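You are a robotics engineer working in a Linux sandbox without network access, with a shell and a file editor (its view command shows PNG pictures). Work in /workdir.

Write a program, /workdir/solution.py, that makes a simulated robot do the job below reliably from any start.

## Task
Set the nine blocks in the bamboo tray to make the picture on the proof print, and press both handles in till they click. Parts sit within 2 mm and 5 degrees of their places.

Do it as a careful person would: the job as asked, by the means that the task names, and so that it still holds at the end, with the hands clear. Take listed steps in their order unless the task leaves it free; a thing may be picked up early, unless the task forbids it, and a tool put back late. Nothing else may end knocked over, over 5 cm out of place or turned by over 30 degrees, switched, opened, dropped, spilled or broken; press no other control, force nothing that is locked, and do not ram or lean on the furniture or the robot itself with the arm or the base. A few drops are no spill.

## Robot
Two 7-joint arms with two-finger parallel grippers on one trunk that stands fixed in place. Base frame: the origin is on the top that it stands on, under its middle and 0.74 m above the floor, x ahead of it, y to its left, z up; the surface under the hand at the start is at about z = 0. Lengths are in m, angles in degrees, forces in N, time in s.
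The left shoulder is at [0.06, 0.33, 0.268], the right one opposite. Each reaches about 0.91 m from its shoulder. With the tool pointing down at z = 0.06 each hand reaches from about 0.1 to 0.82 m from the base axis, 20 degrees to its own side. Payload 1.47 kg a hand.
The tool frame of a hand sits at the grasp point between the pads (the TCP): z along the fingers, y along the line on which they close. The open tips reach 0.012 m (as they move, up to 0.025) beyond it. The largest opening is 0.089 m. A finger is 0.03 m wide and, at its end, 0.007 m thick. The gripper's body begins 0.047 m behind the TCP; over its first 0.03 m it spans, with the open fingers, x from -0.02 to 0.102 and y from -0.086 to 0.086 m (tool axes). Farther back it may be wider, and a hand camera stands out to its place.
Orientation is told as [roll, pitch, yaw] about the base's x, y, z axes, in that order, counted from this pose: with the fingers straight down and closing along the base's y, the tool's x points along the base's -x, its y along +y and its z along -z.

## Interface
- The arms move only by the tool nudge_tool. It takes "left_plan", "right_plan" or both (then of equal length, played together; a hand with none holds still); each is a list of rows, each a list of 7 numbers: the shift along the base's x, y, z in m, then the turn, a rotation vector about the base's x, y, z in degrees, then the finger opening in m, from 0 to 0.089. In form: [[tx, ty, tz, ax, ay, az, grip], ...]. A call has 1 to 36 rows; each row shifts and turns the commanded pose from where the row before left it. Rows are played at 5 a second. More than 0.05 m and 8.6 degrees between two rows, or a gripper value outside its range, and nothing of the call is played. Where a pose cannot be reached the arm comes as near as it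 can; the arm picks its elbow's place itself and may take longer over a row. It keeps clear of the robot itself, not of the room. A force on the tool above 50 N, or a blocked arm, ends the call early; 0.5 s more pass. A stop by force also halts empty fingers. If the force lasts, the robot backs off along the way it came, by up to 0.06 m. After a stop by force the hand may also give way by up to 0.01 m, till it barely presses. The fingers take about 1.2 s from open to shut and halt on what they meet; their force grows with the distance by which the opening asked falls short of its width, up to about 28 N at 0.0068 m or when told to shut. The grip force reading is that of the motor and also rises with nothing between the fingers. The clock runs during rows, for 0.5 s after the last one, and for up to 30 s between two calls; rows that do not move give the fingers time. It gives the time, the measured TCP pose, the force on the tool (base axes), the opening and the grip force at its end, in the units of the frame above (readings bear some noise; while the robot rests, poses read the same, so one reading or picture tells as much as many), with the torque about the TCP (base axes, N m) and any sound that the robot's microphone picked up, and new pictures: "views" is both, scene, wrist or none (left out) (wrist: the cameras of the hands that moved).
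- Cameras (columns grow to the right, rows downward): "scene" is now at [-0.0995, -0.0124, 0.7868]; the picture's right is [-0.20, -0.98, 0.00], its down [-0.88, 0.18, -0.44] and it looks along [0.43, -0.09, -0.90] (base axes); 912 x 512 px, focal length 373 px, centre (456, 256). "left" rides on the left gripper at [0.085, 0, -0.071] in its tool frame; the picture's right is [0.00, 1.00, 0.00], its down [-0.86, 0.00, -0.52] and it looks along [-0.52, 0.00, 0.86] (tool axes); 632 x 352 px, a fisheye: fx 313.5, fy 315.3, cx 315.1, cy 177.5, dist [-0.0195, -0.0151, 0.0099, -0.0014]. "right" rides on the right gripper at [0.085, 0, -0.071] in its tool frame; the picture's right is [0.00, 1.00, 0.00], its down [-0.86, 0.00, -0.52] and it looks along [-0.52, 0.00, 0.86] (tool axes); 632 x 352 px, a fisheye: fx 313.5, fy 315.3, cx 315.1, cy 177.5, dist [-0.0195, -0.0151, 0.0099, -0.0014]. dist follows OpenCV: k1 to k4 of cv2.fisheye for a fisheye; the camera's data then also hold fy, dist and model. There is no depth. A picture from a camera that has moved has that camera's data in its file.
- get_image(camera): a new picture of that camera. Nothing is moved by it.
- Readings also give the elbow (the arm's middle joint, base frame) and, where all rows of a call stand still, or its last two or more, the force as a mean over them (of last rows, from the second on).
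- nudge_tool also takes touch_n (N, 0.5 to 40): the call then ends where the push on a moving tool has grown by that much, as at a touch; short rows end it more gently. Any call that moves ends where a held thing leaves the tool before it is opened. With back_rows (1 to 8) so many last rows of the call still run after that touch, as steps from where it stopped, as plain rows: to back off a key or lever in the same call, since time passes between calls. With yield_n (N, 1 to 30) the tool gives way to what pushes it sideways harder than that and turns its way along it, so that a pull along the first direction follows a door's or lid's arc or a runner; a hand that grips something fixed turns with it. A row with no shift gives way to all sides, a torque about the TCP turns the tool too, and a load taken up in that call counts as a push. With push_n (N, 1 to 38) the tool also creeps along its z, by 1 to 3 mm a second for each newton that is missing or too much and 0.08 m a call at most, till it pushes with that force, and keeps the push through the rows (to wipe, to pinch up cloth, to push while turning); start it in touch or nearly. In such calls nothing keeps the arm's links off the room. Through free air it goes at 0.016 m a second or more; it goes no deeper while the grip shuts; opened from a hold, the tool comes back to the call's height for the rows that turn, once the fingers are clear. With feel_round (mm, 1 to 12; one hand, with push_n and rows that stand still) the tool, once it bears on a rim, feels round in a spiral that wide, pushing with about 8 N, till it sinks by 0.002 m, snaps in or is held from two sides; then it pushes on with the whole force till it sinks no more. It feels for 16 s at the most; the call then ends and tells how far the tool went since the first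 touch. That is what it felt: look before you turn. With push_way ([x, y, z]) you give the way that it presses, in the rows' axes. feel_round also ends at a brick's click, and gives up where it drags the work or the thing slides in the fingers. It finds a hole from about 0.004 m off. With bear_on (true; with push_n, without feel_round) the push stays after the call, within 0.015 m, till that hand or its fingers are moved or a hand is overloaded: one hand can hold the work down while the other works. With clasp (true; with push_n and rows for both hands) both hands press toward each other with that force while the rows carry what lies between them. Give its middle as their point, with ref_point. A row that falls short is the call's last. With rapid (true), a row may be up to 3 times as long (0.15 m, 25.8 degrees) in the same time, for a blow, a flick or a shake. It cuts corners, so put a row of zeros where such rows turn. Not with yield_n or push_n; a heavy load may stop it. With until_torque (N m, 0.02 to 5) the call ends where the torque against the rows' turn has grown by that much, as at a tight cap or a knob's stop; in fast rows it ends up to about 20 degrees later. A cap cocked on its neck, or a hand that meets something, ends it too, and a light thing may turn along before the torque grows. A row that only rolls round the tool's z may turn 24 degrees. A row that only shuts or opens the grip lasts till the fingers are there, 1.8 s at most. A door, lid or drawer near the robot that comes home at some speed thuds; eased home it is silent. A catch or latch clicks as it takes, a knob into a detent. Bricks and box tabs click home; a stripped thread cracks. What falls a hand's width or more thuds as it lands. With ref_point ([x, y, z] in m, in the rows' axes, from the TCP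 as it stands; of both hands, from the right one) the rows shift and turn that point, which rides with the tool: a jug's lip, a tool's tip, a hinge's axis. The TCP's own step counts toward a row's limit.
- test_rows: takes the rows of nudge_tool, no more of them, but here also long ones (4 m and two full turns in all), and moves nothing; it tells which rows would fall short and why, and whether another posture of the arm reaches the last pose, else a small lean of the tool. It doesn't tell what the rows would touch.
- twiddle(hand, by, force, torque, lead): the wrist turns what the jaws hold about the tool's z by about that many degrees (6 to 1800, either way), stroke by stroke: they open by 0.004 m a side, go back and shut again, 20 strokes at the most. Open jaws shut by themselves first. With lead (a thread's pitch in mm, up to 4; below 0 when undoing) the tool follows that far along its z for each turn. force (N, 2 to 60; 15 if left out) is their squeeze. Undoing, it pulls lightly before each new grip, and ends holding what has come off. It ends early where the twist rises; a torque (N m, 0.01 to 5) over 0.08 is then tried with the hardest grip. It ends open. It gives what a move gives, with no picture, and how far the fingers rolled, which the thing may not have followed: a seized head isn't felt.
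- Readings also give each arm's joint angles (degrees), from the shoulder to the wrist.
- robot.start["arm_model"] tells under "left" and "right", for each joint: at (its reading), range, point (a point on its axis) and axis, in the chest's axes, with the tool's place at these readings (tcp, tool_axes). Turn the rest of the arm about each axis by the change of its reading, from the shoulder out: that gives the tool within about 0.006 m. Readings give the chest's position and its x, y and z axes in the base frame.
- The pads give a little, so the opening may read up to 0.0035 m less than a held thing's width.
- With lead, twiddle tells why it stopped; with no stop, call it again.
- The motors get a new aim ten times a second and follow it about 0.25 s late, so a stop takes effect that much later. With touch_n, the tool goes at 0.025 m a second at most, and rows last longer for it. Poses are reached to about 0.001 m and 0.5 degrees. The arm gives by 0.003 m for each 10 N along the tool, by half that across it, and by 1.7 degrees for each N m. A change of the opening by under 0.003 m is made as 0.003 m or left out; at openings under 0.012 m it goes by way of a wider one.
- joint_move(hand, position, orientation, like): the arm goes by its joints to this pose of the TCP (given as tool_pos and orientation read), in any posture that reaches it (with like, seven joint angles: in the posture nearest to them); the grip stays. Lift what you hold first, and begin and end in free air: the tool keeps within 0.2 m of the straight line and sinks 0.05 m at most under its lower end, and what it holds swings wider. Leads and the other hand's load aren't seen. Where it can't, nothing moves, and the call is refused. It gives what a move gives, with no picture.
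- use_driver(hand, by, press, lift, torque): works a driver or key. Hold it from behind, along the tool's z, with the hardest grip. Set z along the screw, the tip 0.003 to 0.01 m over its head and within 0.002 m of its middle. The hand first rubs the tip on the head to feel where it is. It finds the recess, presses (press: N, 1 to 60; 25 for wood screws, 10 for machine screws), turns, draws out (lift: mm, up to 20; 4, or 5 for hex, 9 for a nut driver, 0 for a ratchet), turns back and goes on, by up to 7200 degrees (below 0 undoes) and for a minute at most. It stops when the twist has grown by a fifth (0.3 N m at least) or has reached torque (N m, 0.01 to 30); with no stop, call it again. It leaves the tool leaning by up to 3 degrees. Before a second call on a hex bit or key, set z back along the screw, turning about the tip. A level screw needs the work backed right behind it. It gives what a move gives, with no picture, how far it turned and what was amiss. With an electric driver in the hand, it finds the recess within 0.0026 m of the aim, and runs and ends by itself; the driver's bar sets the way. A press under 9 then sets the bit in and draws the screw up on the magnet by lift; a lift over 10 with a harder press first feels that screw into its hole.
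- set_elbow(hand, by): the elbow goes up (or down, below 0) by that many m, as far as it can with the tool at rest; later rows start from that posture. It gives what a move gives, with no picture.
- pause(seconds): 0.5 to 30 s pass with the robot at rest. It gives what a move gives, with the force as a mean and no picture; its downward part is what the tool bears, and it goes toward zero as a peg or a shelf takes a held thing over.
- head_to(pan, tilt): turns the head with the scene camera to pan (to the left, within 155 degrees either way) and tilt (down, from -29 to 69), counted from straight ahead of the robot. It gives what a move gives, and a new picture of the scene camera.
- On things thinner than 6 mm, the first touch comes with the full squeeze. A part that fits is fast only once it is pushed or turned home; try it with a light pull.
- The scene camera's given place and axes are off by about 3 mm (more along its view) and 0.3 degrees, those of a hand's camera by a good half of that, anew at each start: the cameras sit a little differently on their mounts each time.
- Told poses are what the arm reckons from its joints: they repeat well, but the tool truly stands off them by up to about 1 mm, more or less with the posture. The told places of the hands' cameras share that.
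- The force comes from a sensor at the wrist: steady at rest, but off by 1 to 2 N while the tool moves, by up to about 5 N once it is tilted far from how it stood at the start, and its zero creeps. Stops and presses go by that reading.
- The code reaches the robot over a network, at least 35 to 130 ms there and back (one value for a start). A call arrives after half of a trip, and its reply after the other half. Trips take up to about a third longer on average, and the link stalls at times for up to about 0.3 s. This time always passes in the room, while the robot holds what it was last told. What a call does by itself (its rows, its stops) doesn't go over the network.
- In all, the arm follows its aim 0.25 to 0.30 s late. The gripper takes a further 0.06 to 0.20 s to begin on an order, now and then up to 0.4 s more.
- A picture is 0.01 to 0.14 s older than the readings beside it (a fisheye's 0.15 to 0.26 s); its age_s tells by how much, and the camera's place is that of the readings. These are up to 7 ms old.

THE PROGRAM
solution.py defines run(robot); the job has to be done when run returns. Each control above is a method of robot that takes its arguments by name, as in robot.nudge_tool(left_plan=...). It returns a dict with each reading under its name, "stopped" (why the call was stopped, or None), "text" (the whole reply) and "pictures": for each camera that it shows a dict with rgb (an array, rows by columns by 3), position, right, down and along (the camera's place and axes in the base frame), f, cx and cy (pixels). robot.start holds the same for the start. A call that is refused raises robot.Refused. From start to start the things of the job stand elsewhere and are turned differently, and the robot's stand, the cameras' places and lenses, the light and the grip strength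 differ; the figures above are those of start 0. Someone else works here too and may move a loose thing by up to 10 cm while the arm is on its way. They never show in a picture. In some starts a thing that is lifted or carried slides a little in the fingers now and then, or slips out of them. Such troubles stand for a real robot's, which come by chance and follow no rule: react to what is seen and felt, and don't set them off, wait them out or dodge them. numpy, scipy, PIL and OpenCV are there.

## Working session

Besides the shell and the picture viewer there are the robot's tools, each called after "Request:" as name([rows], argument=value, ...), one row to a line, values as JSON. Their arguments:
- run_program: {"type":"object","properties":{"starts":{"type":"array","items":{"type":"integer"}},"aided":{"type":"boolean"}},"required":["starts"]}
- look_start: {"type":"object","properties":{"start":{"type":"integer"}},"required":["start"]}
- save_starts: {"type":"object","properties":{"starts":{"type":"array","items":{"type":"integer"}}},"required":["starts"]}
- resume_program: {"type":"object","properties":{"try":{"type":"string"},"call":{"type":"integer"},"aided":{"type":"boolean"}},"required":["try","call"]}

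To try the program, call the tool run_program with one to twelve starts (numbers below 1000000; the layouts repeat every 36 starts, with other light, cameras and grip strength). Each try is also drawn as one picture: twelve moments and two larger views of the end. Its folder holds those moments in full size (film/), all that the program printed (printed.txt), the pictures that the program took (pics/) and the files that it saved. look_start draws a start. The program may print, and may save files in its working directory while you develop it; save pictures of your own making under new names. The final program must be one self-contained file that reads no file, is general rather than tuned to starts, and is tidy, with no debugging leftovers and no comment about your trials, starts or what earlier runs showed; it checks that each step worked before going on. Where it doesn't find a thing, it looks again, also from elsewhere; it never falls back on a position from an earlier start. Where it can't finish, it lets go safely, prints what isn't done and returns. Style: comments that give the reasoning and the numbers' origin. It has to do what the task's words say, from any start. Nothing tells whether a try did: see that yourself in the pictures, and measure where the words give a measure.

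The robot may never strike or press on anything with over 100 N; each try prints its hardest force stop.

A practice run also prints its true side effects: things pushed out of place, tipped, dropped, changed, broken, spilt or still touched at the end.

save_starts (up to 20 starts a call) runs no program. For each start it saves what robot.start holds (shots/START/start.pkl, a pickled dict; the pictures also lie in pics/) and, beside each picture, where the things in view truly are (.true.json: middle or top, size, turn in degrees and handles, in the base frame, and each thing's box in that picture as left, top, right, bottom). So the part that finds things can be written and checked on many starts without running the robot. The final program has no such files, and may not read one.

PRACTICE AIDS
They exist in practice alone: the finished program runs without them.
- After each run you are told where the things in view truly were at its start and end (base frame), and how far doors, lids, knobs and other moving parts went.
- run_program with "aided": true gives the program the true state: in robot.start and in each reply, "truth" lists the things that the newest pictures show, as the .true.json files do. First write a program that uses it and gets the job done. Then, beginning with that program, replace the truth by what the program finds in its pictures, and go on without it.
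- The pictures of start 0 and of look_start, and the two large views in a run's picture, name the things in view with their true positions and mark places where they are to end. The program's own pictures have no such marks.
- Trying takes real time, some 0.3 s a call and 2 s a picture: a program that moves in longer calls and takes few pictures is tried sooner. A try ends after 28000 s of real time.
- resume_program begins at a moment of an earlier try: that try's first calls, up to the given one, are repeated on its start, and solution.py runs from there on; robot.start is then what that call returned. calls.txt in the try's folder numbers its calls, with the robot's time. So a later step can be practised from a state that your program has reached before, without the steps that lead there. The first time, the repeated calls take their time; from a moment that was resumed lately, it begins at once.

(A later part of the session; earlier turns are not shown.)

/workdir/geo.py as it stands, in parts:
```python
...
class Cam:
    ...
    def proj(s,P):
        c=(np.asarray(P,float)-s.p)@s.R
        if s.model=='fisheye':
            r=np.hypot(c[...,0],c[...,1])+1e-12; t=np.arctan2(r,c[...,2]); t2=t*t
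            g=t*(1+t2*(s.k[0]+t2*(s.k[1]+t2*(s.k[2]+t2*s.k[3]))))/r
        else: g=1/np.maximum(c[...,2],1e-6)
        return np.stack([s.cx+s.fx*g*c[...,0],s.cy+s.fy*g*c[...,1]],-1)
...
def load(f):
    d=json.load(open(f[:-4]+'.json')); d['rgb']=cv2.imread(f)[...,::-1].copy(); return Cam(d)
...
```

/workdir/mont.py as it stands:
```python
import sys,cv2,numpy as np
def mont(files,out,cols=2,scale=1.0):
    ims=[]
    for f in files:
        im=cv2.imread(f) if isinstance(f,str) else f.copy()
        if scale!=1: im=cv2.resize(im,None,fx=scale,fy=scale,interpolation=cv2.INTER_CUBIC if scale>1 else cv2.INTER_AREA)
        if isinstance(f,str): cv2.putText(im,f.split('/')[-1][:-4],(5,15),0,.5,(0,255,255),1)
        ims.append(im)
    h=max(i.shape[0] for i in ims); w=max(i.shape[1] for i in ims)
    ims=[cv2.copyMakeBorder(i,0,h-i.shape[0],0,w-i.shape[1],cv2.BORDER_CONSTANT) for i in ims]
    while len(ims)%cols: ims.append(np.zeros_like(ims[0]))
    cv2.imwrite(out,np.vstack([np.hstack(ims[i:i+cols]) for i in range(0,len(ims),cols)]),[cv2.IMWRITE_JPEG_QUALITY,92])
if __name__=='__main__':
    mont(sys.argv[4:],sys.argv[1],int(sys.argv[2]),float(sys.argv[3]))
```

View /workdir/tmp/a.jpg

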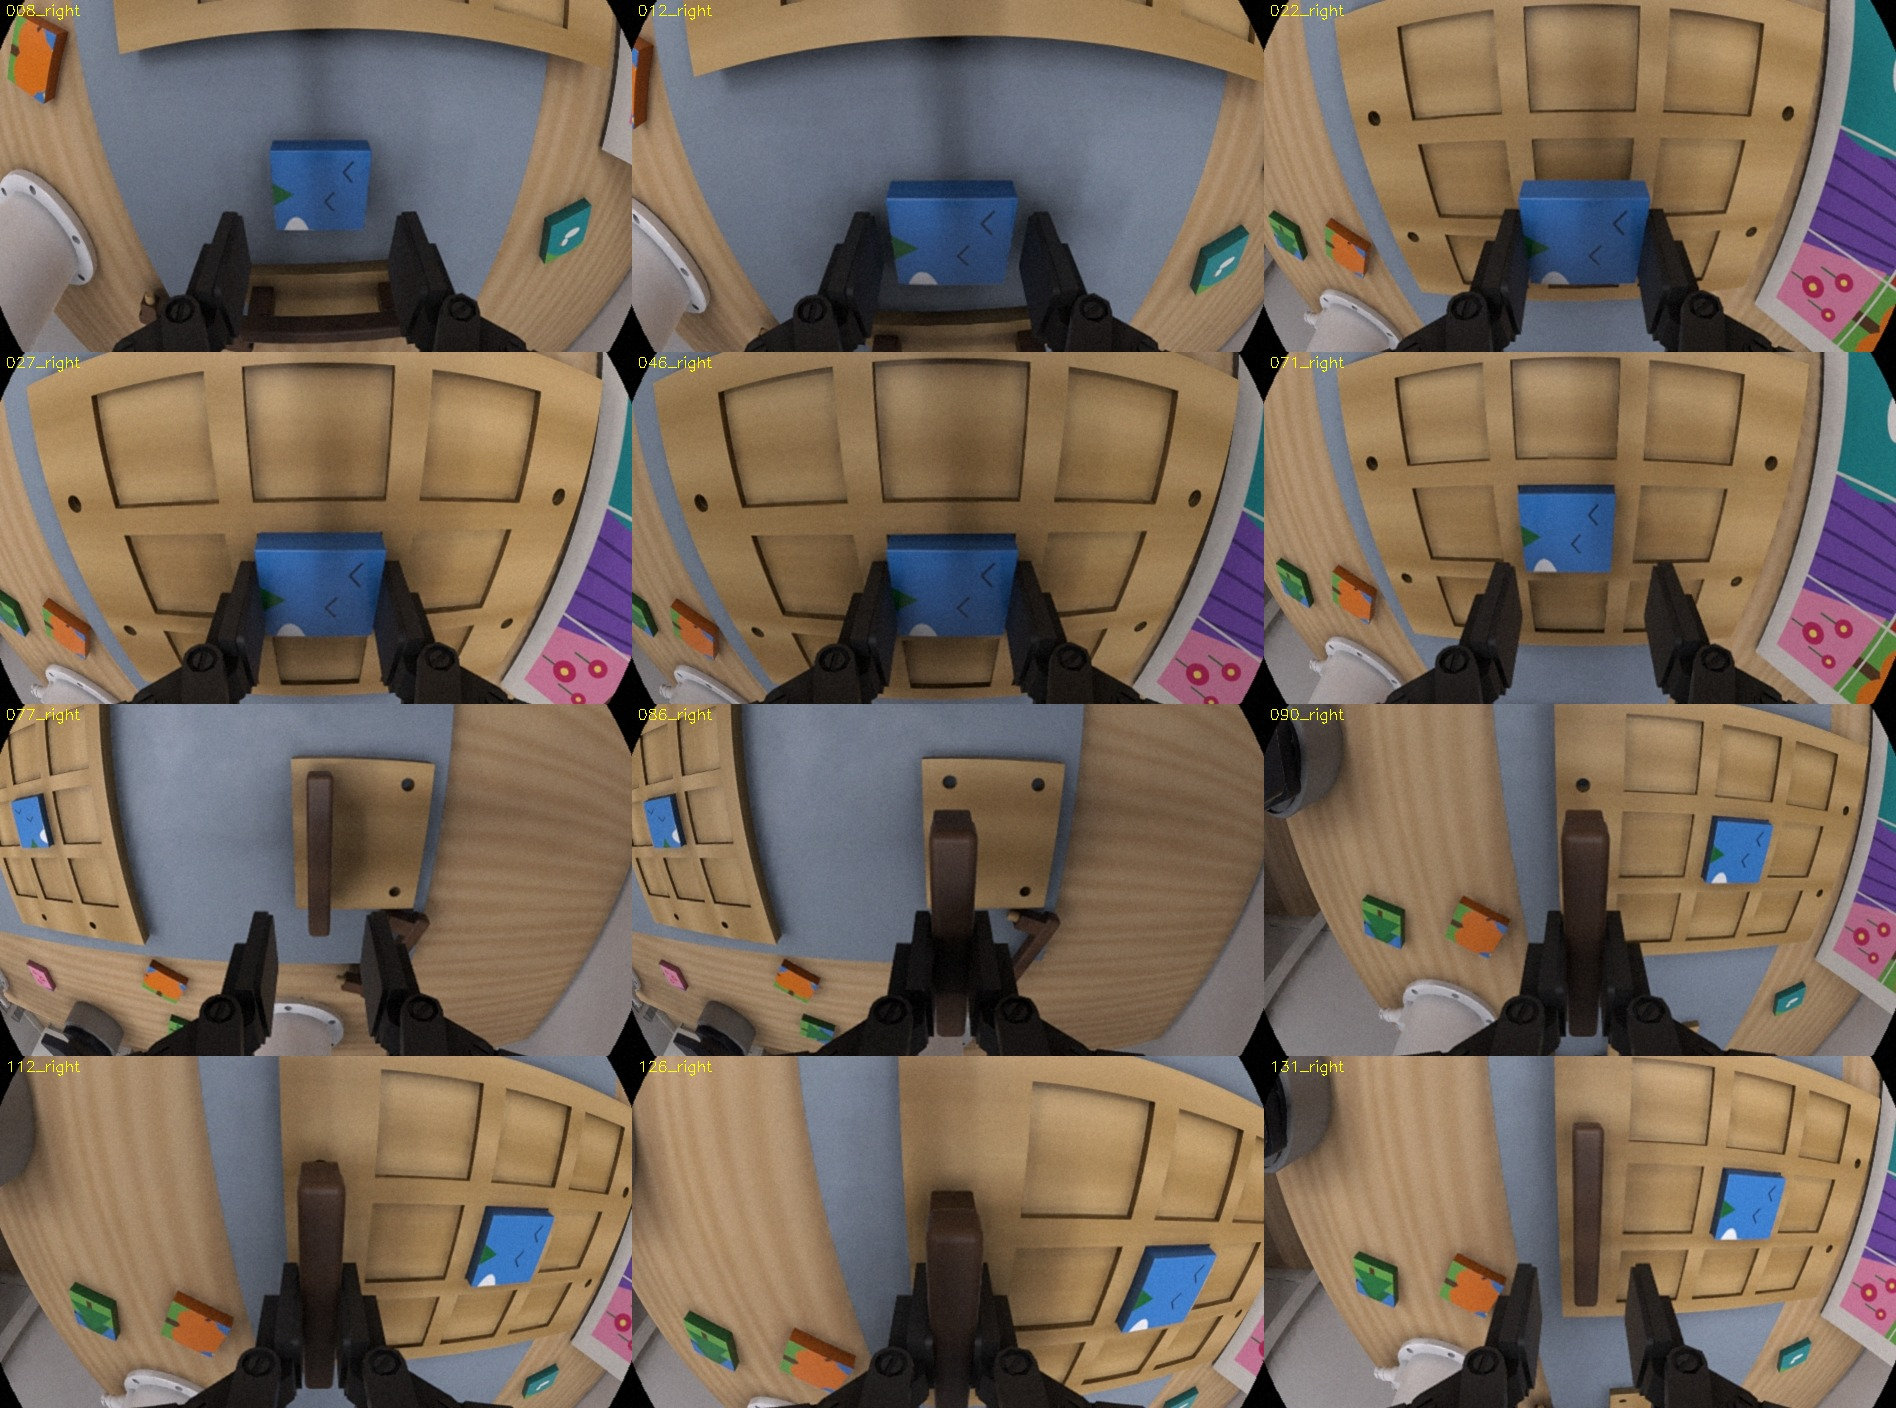

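```bash
cd /workdir; python3 - <<'E'
import pickle,numpy as np
from scipy.spatial.transform import Rotation as Rot
np.set_printoptions(precision=4,suppress=True)
for s in (0,1,7):
  d=pickle.load(open(f'shots/{s}/start.pkl','rb'))
  for h in ('left','right'):
    m=d['arm_model'][h]; P=np.array(m['point']+[m['tcp']]); A=np.array(m['axis']); A/=np.linalg.norm(A,axis=1)[:,None]; R=np.array(m['tool_axes']).T
    for j in range(7):
        r=Rot.from_rotvec(-np.radians(m['at'][j])*A[j]).as_matrix()
        P[j+1:]=(P[j+1:]-P[j])@r.T+P[j]; A[j+1:]=A[j+1:]@r.T; R=r@R
    if s==0: print(h,m['range']); print(np.c_[P[:7],A]); print(R)
    print(P[7])
E
```

```text
left [[-175.0, 175.0], [-116.0, 118.0], [-175.0, 175.0], [-3.0, 181.0], [-175.0, 175.0], [-95.0, 178.0], [-175.0, 175.0]]
[[ 0.06    0.33    0.      0.      0.     -1.    ]
 [ 0.06    0.33    0.     -0.0001  1.      0.    ]
 [ 0.06    0.33    0.293   0.0001 -0.0001 -1.    ]
 [ 0.1125  0.33    0.293  -0.      1.     -0.    ]
 [ 0.0349  0.33    0.6355  0.0001 -0.     -1.    ]
 [ 0.0349  0.33    0.6355 -0.      1.     -0.    ]
 [-0.041   0.33    0.7325 -0.      0.     -1.    ]]
[[-1.  0.  0.]
 [-0. -1. -0.]
 [ 0. -0.  1.]]
[-0.041   0.3299  0.8823]
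right [[-175.0, 175.0], [-116.0, 118.0], [-175.0, 175.0], [-3.0, 181.0], [-175.0, 175.0], [-95.0, 178.0], [-175.0, 175.0]]
[[ 0.06   -0.33    0.      0.      0.      1.    ]
 [ 0.06   -0.33    0.     -0.0001  1.      0.    ]
 [ 0.06   -0.33    0.293   0.0001 -0.      1.    ]
 [ 0.1125 -0.33    0.293  -0.0002  1.      0.    ]
 [ 0.035  -0.33    0.6356  0.0001 -0.0001  1.    ]
 [ 0.035  -0.33    0.6356 -0.0002  1.      0.0001]
 [-0.041  -0.33    0.7326  0.0001 -0.0001  1.    ]]
[[-1.      0.0001  0.0001]
 [-0.0001 -1.     -0.0001]
 [ 0.0001 -0.0001  1.    ]]
[-0.0409 -0.33    0.8824]
[-0.041   0.3301  0.8822]
[-0.041  -0.33    0.8824]
[-0.0408  0.33    0.8824]
[-0.0409 -0.3299  0.8823]
```

```bash
cd /workdir; mkdir -p src; cat > src/p1_geometry.py <<'E'
import itertools

import cv2
import numpy as np
from scipy.optimize import least_squares
from scipy.spatial.transform import Rotation

# ------------------------------------------------------------------------------------------
# The parts, in m, as measured in rectified close-up pictures
# ------------------------------------------------------------------------------------------
BLOCK = np.array([.023, .023, .006])     # half sizes; a block's frame is at its middle, with the
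#                                          picture on +z, its right along +x and its top along +y
TRAY = np.array([.124, .098, .008])      # half sizes; the tray's frame is on its top face
POCKET, PITCH, POCKET_DEPTH = .0236, .060, .004          # half width: 0.6 mm of play a side
HOLE_X, HOLE_Y, HOLE_R = .108, .040, .00425
BOARD = np.array([.350, .125, .0055])    # half sizes; the board's frame is on its top face
BOARD_TOP = 2 * BOARD[2]
TRAY_TOP = BOARD_TOP + 2 * TRAY[2]
HOLDER_AT, HOLDER = np.array([.290, 0, .005]), np.array([.046, .055, .005])   # plate on the board
# A handle's frame is at its middle, y along the bar, z up when it stands.
BAR_AT, BAR, BAR_ROUND = np.array([0, 0, .0155]), np.array([.007, .052, .0065]), .002
POST_Z, POST = -.0025, np.array([.0068, .0068, .0115])
PEG_R, PEG_LENGTH, HANDLE_FOOT = .004, .008, -.022

X, Y, Z = np.eye(3)
DOWN = np.diag([-1., 1., -1.])           # the tool's axes at orientation [0, 0, 0]


# ------------------------------------------------------------------------------------------
# Poses (4 x 4 matrices) and solids
# ------------------------------------------------------------------------------------------
def pose(p=(0, 0, 0), R=np.eye(3)):
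    T = np.eye(4)
    T[:3, :3], T[:3, 3] = R, p
    return T


def turn(axis, degrees):
    """A pose that only turns about an axis through the origin."""
    return pose(R=Rotation.from_rotvec(np.radians(degrees) * np.asarray(axis, float)).as_matrix())


def flat(x, y, z, yaw):
    return pose((x, y, z)) @ turn(Z, yaw)


def inv(T):
    return pose(-T[:3, 3] @ T[:3, :3], T[:3, :3].T)


def apply(T, points):
    """Points (n, 3) under one pose, or under each of a stack of poses."""
    return np.asarray(points) @ np.swapaxes(T[..., :3, :3], -1, -2) + (
        T[:3, 3] if T.ndim == 2 else T[..., None, :3, 3])


def shifted(T, by):
    return pose(by) @ T


def varied(T, x):
    """T shifted by x[:3] and turned about its own origin by the rotation vector x[3:] (rad)."""
    return pose(T[:3, 3] + x[:3], Rotation.from_rotvec(x[3:]).as_matrix() @ T[:3, :3])


def difference(A, B):
    """The x for which varied(A, x) is B."""
    return np.r_[B[:3, 3] - A[:3, 3], Rotation.from_matrix(B[:3, :3] @ A[:3, :3].T).as_rotvec()]


def apart(A, B):
    """Distance (m) and angle (degrees) between two poses."""
    d = difference(A, B)
    return np.linalg.norm(d[:3]), np.degrees(np.linalg.norm(d[3:]))


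def tilt(axis):
    """Degrees between a unit vector and straight up."""
    return np.degrees(np.arccos(np.clip(axis[2], -1, 1)))


def unit(v):
    return v / np.maximum(np.linalg.norm(v, axis=-1, keepdims=True), 1e-12)


def lattice(*axes):
    return np.array(list(itertools.product(*axes)), float)


def box_gap(points, T, half):
    """Signed distance of points from a box."""
    d = np.abs((points - T[:3, 3]) @ T[:3, :3]) - half
    return np.linalg.norm(np.maximum(d, 0), axis=-1) + np.minimum(d.max(-1), 0)


def rod_gap(points, a, b, radius):
    """Signed distance of points from a rod with round ends."""
    a, way = np.asarray(a), np.subtract(b, a)
    along = np.clip((points - a) @ way / (way @ way), 0, 1)
    return np.linalg.norm(points - a - along[..., None] * way, axis=-1) - radius


def box_hides(eye, points, T, half):
    """For each point: does the line from the eye to it pass through the box?"""
    start = (eye - T[:3, 3]) @ T[:3, :3]
    way = (points - eye) @ T[:3, :3]
    way = np.where(np.abs(way) < 1e-9, 1e-9, way)
    a, b = (-half - start) / way, (half - start) / way
    enters, leaves = np.minimum(a, b).max(-1), np.maximum(a, b).min(-1)
    return (enters < leaves) & (enters < 1) & (leaves > 0)


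def balls_hide(eye, points, balls):
    """For each point: does the line from the eye to it pass through one of the balls (n, 4)?"""
    way = points - eye
    length = np.linalg.norm(way, axis=-1, keepdims=True)
    to = balls[:, :3] - eye
    along = (way / length) @ to.T
    near = np.clip(along, 0, length)
    return ((to ** 2).sum(1) - 2 * near * along + near ** 2 < balls[:, 3] ** 2).any(-1)


def ball_row(a, b, radius, n):
    return np.c_[np.linspace(a, b, n), np.full(n, radius)]


# ------------------------------------------------------------------------------------------
# The robot's shape and kinematics
# ------------------------------------------------------------------------------------------
# Link offsets: robot.start["arm_model"] wound back to all joints at zero, where the axes
# are z, y, z, y, z, y, z. The left arm counts its z joints the other way round.
UPPER, FORE, WRIST = np.array([[.0525, 0, .293], [-.0775, 0, .3425], [-.076, 0, .2468]])
FLIP = np.diag([-1., -1., 1.])
CAMERA_AT = np.array([.085, 0, -.071])                   # in the tool's frame
CAMERA_AXES = np.array([[0, 1, 0], [-.8564, 0, -.5163], [-.5163, 0, .8564]]).T

# Outlines as balls (x, y, z, radius), taken from side views by the other hand's camera.
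UPPER_BALLS = np.vstack([ball_row((0, 0, .09), (0, 0, .21), .050, 3),
                         ball_row(UPPER - .04 * Y, UPPER + .04 * Y, .052, 3)])
FORE_BALLS = np.vstack([ball_row((-.04, 0, .05), (-.0775, 0, .19), .052, 4),
                        ball_row((-.0775, 0, .25), (-.0775, 0, .29), .055, 2),
                        ball_row(FORE - .035 * Y, FORE + .035 * Y, .042, 3)])
WRIST_BALLS = np.vstack([ball_row((-.076, 0, .075), (-.076, 0, -.015), .044, 4),
                         [[-.035, 0, .01, .045]]])
BODY_BALLS = np.vstack([ball_row((0, -.032, -.068), (0, .032, -.068), .027, 4),
                        ball_row((0, -.022, -.100), (0, .022, -.100), .035, 3),
                        ball_row((0, -.014, -.135), (0, .014, -.135), .040, 2),
                        ball_row((-.043, 0, -.092), (-.043, 0, -.110), .019, 2),
                        ball_row((.048, 0, -.113), (.072, 0, -.098), .012, 3),
                        [[.093, 0, -.081, .021]]])
# The mast between the arms: a foot, a bracket that juts forward and a pole that leans back.
MAST_RODS = [((0, 0, -.05), (0, 0, .028), .053), ((0, 0, .1), (-.16, 0, .72), .022),
             ((-.15, 0, .72), (-.12, 0, .85), .085)]
MAST_BRACKET = (pose((-.012, 0, .096)), np.array([.098, .027, .014]))


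def tip_reach(width):
    """How far the finger tips stand beyond the TCP (touched down on the table at each opening)."""
    return float(np.interp(width, [0, .014, .030, .046, .058, .070, .089],
                           [.0250, .0252, .0250, .0235, .0215, .0188, .0123]))


def finger_boxes(width):
    """The fingers in the tool's frame: a thin end, and a thicker part 8 mm farther back."""
    tip = tip_reach(width)
    return [box for s in (-1, 1) for box in (
        (pose((0, s * (width / 2 + .0035), tip - .020)), np.array([.015, .0035, .020])),
        (pose((0, s * (width / 2 + .0060), tip - .026)), np.array([.015, .0060, .018])))]


def finger_balls(width):
    """Points on the fingers' edges, and balls on their linkages, in the tool's frame."""
    tip, inner = tip_reach(width), width / 2
    across = np.linspace(-.015, .015, 7)
    points = np.vstack([lattice(across[1:-1], (inner, inner + .007), [tip]),
                        lattice(across[::6], (inner, inner + .007), [tip - .002]),
                        lattice(across[::2], (inner, inner + .012), tip - np.array([.009, .02, .035]))])
    knuckle = (0, np.interp(width, [.014, .059, .089], [.046, .064, .074]),
               np.interp(width, [.014, .059, .089], [-.046, -.056, -.067]))
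    one = np.vstack([np.c_[points, np.zeros(len(points))],
                     ball_row((0, inner + .009, tip - .05), knuckle, .014, 3)])
    return np.vstack([one, one * [1, -1, 1, 1]])


def moved_balls(T, balls):
    centres = apply(T, balls[:, :3])
    return np.concatenate([centres, np.broadcast_to(balls[:, 3:], centres.shape[:-1] + (1,))], -1)


def axis_turns(axis, angles):
    """A stack of rotation matrices about the y (1) or z (2) axis."""
    i, j = (2, 0) if axis == 1 else (0, 1)
    R = np.zeros((len(angles), 3, 3))
    R[:, axis, axis] = 1
    R[:, i, i] = R[:, j, j] = np.cos(angles)
    R[:, j, i] = np.sin(angles)
    R[:, i, j] = -R[:, j, i]
    return R


def stacked(p, R):
    T = np.tile(np.eye(4), (len(R), 1, 1))
    T[:, :3, :3], T[:, :3, 3] = R, p
    return T


class Kinematics:
    """One arm. Joint angles are in degrees, as the robot reads them."""

    def __init__(self, side, start):
        model = start['arm_model'][side]
        self.shoulder = np.add(start['chest position'], model['point'][0])
        self.signs = np.where(np.arange(7) % 2 == 0, np.sign(model['axis'][0][2]), 1.)
        self.low, self.high = np.array(model['range']).T

    def links(self, q):
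        """Poses of the upper arm, the forearm, the wrist and the tool for postures (n, 7)."""
        a = np.radians(np.atleast_2d(q) * self.signs).T
        R3 = axis_turns(2, a[0]) @ axis_turns(1, a[1]) @ axis_turns(2, a[2])
        R4 = R3 @ axis_turns(1, a[3])
        R6 = R4 @ axis_turns(2, a[4]) @ axis_turns(1, a[5])
        elbow = self.shoulder + R3 @ UPPER
        wrist = elbow + R4 @ FORE
        return (stacked(self.shoulder, R3), stacked(elbow, R4), stacked(wrist, R6),
                stacked(wrist + R6 @ WRIST, R6 @ axis_turns(2, a[6]) @ FLIP))

    def solve(self, T, step=3.):
        """All postures (n, 7) that reach T, for the last joint in steps. That joint fixes the
        wrist point, its distance the elbow angle, and the right angle between the fifth and
        the sixth axis the elbow's swivel (two ways); the shoulder can follow in two ways."""
        a7 = np.radians(np.arange(self.low[6] + 1, self.high[6], step))
        R6 = T[:3, :3] @ FLIP @ axis_turns(2, -a7)
        reach = T[:3, 3] - R6 @ WRIST - self.shoulder
        upper, fore = np.linalg.norm(UPPER), np.linalg.norm(FORE)
        bend = ((reach ** 2).sum(1) - upper ** 2 - fore ** 2) / (2 * upper * fore)
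        a4 = (np.arccos(np.clip(bend, -1, 1)) + np.arctan2(UPPER[0], UPPER[2])
              - np.arctan2(FORE[0], FORE[2]))
        R4 = axis_turns(1, a4)
        local = UPPER + R4 @ FORE
        lean = np.arctan2(local[:, 0], local[:, 2])[:, None]
        n, sixth = unit(reach), R6[:, :, 1]
        c = (n * sixth).sum(1)
        e = unit(sixth - c[:, None] * n)
        k = -c / np.sqrt(1 - c ** 2 + 1e-12) / np.tan(a4 - lean[:, 0])
        possible = (np.abs(bend) < 1) & (np.abs(k) < 1)
        found = []
        for swivel in (-1, 1):
            m = k[:, None] * e + swivel * np.sqrt(np.clip(1 - k ** 2, 0, 1))[:, None] * np.cross(n, e)
            R3 = np.stack([np.sin(lean) * n + np.cos(lean) * m, np.cross(n, m),
                           np.cos(lean) * n - np.sin(lean) * m], -1)
            R = np.swapaxes(R3 @ R4, 1, 2) @ R6
            a5, a6 = np.arctan2(-R[:, 0, 1], R[:, 1, 1]), np.arctan2(-R[:, 2, 0], R[:, 2, 2])
            for s in (-1, 1):
                a = np.c_[np.arctan2(s * R3[:, 1, 2], s * R3[:, 0, 2]),
                          s * np.arccos(np.clip(R3[:, 2, 2], -1, 1)),
                          np.arctan2(s * R3[:, 2, 1], -s * R3[:, 2, 0]), a4, a5, a6, a7]
                found.append(np.degrees(a[possible]) * self.signs)
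        q = np.vstack(found)
        return q[self.slack(q) > 0]

    def slack(self, q):
        """Degrees to the nearest joint limit."""
        return np.minimum(q - self.low, self.high - q).min(-1)

    def arm_balls(self, q):
        """The moving links as balls (postures, balls, 4), and the tool's poses."""
        upper, fore, wrist, tool = self.links(q)
        return np.concatenate([moved_balls(upper, UPPER_BALLS), moved_balls(fore, FORE_BALLS),
                               moved_balls(wrist, WRIST_BALLS)], 1), tool

    def stand_balls(self, q):
        """The column under the shoulder, and the shoulder's housing, which lies along axis 2."""
        a = np.radians(q[0] * self.signs[0])
        across = .04 * np.array([-np.sin(a), np.cos(a), 0])
        return np.vstack([ball_row(self.shoulder * [1, 1, 0], self.shoulder, .050, 8),
                          ball_row(self.shoulder - across, self.shoulder + across, .052, 2)])
E
cat > t_kin.py <<'E'
exec(open('src/p1_geometry.py').read())
import pickle,time,geo
from mont import mont
ims=[]
for s in (14,21,22,3):
    d=pickle.load(open(f'shots/{s}/start.pkl','rb')); c=geo.Cam(d['pictures']['scene']); im=c.rgb[...,::-1].copy()
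    for h in ('left','right'):
        k=Kinematics(h,d); q=np.array(d[h+'_joint angles']); B,T=k.arm_balls(q); T=T[0]
        t=time.time(); Q=k.solve(T); dt=time.time()-t
        e=np.abs(k.links(Q)[3]-T).max()
        print(h,(T[:3,3]-d[h+'_tool_pos']).round(4),len(Q),e,np.abs(Q-q).max(1).min(),dt)
        for b in np.vstack([B[0],k.stand_balls(q),moved_balls(T,BODY_BALLS),moved_balls(T,finger_balls(.089))]):
            z=(b[:3]-c.p)@c.R[:,2]
            if z>.1: cv2.circle(im,tuple(int(v) for v in c.proj(b[:3])),int(b[3]/z*c.fx),(0,0,255),1)
    for a,b,r in MAST_RODS:
        for p in np.linspace(a,b,8):
            z=(p-c.p)@c.R[:,2]
            if z>.2: cv2.circle(im,tuple(int(v) for v in c.proj(p)),int(r/z*c.fx),(0,255,0),1)
    for p in apply(MAST_BRACKET[0],lattice(*[(-1,1)]*3)*MAST_BRACKET[1]): cv2.circle(im,tuple(int(v) for v in c.proj(p)),2,(0,255,255),-1)
    ims.append(im)
mont(ims,'tmp/a.jpg')
E
python3 t_kin.py
```

```text
left [-0.0002 -0.0002 -0.0002] 124 4.735843336413359e-13 5.300517688157022 0.0032434463500976562
right [-0.0004  0.0007  0.0001] 93 3.337118992599586e-13 2.259857062812543 0.0007481575012207031
left [ 0.0001 -0.0001 -0.0002] 156 6.578059494680155e-13 4.166995425175099 0.0009121894836425781
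right [ 0.0009 -0.0003  0.0002] 81 3.109775891657618e-13 1.866632541945556 0.0006511211395263672
left [0.0005 0.0003 0.0004] 202 3.6133943059901696e-13 1.7268729313206705 0.0010170936584472656
right [-0.0004  0.     -0.0005] 129 5.259200193397096e-13 3.9575073897420054 0.0008220672607421875
left [ 0.0001 -0.0002  0.0005] 201 3.820929846392457e-13 0.8281794730324563 0.000988006591796875
right [0.0002 0.     0.0004] 97 3.208488162653733e-13 7.68360441110482 0.0008552074432373047
```

View /workdir/tmp/a.jpg

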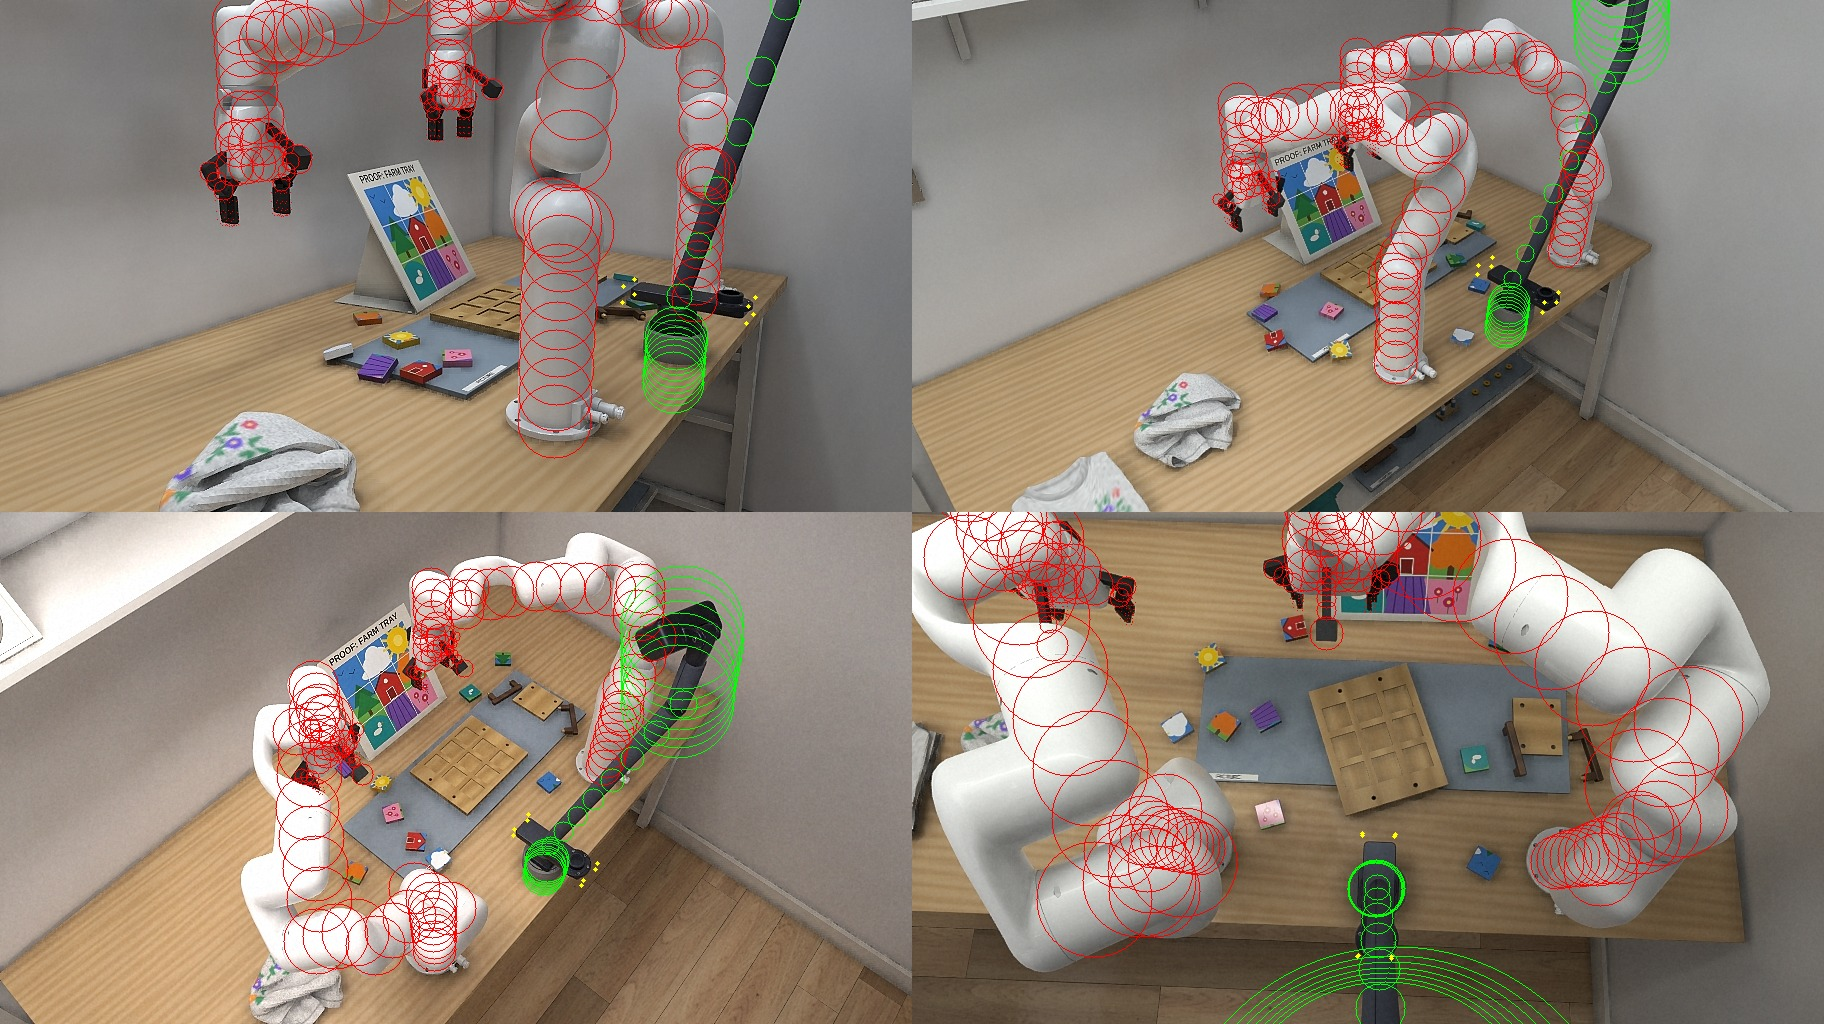

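```bash
cd /workdir; cat > t_carve.py <<'E'
exec(open('src/p1_geometry.py').read())
import pickle,time,geo
from mont import mont
r=.006
def vox(lo,hi): 
    ax=[np.arange(a,b,r) for a,b in zip(lo,hi)]; return np.stack(np.meshgrid(*ax,indexing='ij'),-1),lo
V={'link2':vox((-.12,-.15,-.1),(.15,.15,.42)),'upper':vox((-.12,-.15,-.1),(.15,.15,.42)),'fore':vox((-.17,-.15,-.1),(.1,.15,.42)),'link5':vox((-.17,-.15,-.1),(.1,.15,.42)),'wrist':vox((-.17,-.15,-.1),(.1,.15,.2))}
C={(h,n):np.zeros(v[0].shape[:3]) for h in ('left','right') for n,v in V.items()}
M=vox((-.15,-.15,-.0),(.15,.15,.3)); CM=np.zeros(M[0].shape[:3])
import glob
for s in range(36):
    d=pickle.load(open(f'shots/{s}/start.pkl','rb')); c=geo.Cam(d['pictures']['scene'])
    im=cv2.GaussianBlur(c.rgb,(0,0),1).astype(float); sat=(im.max(2)-im.min(2))/(im.max(2)+1)
    bg=(sat>.33)&(im.max(2)>60)
    bg2=bg|(im.min(2)>140)
    def hit(P,bg):
        uv=np.round(c.proj(P)).astype(int); ok=(uv[...,0]>=0)&(uv[...,0]<912)&(uv[...,1]>=0)&(uv[...,1]<512)&((P-c.p)@c.R[:,2]>.05)
        return ok&bg[uv[...,1].clip(0,511),uv[...,0].clip(0,911)]
    CM+=hit(M[0],(sat>.4)&(im.max(2)>70))
    for h in ('left','right'):
        k=Kinematics(h,d); q=np.array(d[h+'_joint angles']); U,F,W,T=[x[0] for x in k.links(q)]; a=q*k.signs
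        L={'link2':U@turn(Z,-a[2]),'upper':U,'fore':F,'link5':F@pose(FORE*[1,0,0])@turn(Z,a[4])@pose(-FORE*[1,0,0]),'wrist':W}
        for n in V: C[h,n]+=hit(apply(L[n],V[n][0].reshape(-1,3)).reshape(V[n][0].shape),bg)
ims=[]
def show(c,lo,t):
    o=[]
    for ax,l in ((1,lo[0]),(0,lo[1])):
        i=(c<1).sum(ax).T[::-1]; i=(np.clip(i/20,0,1)*200+55*(i>0)).astype(np.uint8); i=cv2.cvtColor(cv2.resize(i,None,fx=4,fy=4,interpolation=0),cv2.COLOR_GRAY2BGR)
        for k in range(-5,10):
            x=int((k*.05-l)/r*4+2); y=int(i.shape[0]-(k*.05-lo[2])/r*4-2); col=(0,0,255) if k==0 else (160,90,0)
            cv2.line(i,(x,0),(x,999),col); cv2.line(i,(0,y),(999,y),col)
        cv2.putText(i,t+(' xz' if ax else ' yz'),(3,12),0,.45,(0,255,255)); o.append(i)
    return o
for h in ('left','right'):
    for n in V: ims+=show(C[h,n],V[n][1],h+' '+n)
ims+=show(CM,M[1],'mast')
mont(ims,'tmp/a.jpg',10)
E
python3 t_carve.py
```

```text
(no output)
```

View /workdir/tmp/a.jpg

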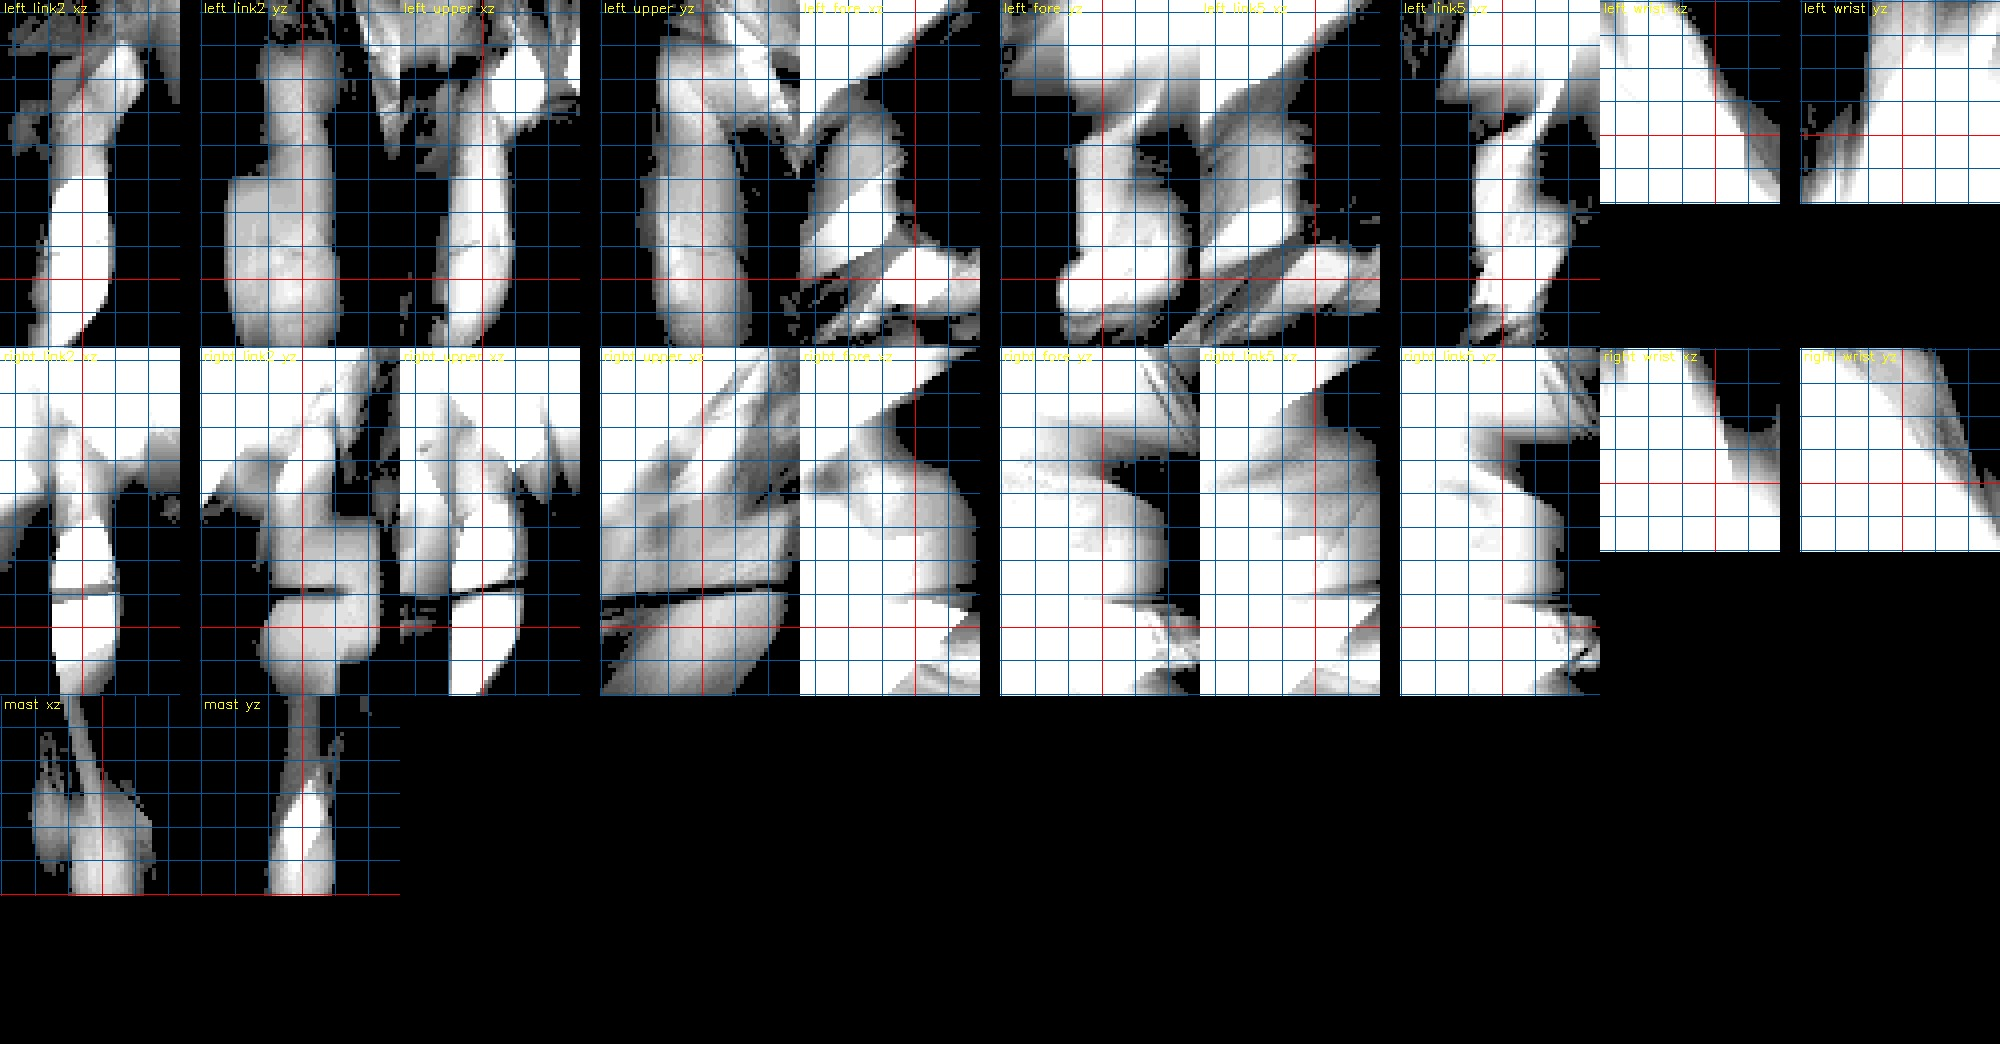

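```bash
cd /workdir; python3 - <<'E'
import re
s=open('src/p1_geometry.py').read()
a=s.index("# Outlines as balls"); b=s.index("BODY_BALLS =")
s=s[:a]+'''# Outlines as balls (x, y, z, radius), laid over side views of the robot. These are links 2 to 6
# of the right arm, each in its own frame; the left arm is its mirror image.
LINK_BALLS = [
    np.vstack([ball_row((0, .07, 0), (0, .07, .11), .049, 3), [[0, .03, 0, .05], [0, .02, .115, .05]]]),
    np.vstack([ball_row((0, 0, .16), (.015, 0, .225), .048, 2), [[.0525, .005, .293, .054]]]),
    np.vstack([ball_row((0, -.075, 0), (-.0775, -.075, .085), .049, 3),
               ball_row((-.0775, -.025, .085), (-.0775, 0, .145), .048, 2)]),
    np.vstack([ball_row((0, 0, -.15), (0, -.015, -.11), .043, 2),
               ball_row((0, -.05, -.07), (0, -.058, 0), .037, 3)]),
    np.vstack([ball_row((-.076, 0, .075), (-.076, 0, -.015), .043, 4),
               [[-.035, 0, .01, .045], [0, 0, 0, .038]]])]
'''+s[b:]
s=s.replace("MAST_BRACKET = (pose((-.012, 0, .096)), np.array([.098, .027, .014]))","MAST_BRACKET = (pose((-.016, 0, .096)), np.array([.094, .026, .014]))")
s=s.replace("MAST_RODS = [((0, 0, -.05), (0, 0, .028), .053)","MAST_RODS = [((0, 0, 0), (0, 0, .035), .053)")
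s=s.replace('''        self.low, self.high = np.array(model['range']).T
''','''        self.low, self.high = np.array(model['range']).T
        self.link_balls = [balls * [1, self.signs[0], 1, 1] for balls in LINK_BALLS]
''')
a=s.index("    def links(self"); b=s.index("    def solve(")
s=s[:a]+'''    def links(self, q):
        """Poses of links 2 to 6 and of the tool, for postures (n, 7)."""
        a = np.radians(np.atleast_2d(q) * self.signs).T
        R = list(itertools.accumulate((axis_turns(2 - j % 2, a[j]) for j in range(7)), np.matmul))
        elbow = self.shoulder + R[2] @ UPPER
        wrist = elbow + R[3] @ FORE
        return [stacked(p, r) for p, r in (
            (self.shoulder, R[1]), (self.shoulder, R[2]), (elbow, R[3]), (wrist, R[4]),
            (wrist, R[5]), (wrist + R[5] @ WRIST, R[6] @ FLIP))]

'''+s[b:]
a=s.index("    def arm_balls(self")
s=s[:a]+'''    def arm_balls(self, q):
        """The moving links as balls (postures, balls, 4), and the tool's poses."""
        *links, tool = self.links(q)
        return np.concatenate([moved_balls(*pair) for pair in zip(links, self.link_balls)], 1), tool

    def column_balls(self):
        """The column that carries the shoulder."""
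        return ball_row(self.shoulder * [1, 1, 0], self.shoulder, .049, 9)
'''
open('src/p1_geometry.py','w').write(s)
E
sed -i 's/k.links(Q)\[3\]/k.links(Q)[5]/; s/k.stand_balls(q)/k.column_balls()/; s/for s in (14,21,22,3)/for s in (1,21,22,3)/' t_kin.py; python3 t_kin.py >/dev/null; python3 mont.py tmp/a.jpg 1 0.75 tmp/a.jpg
```

```text
(no output)
```

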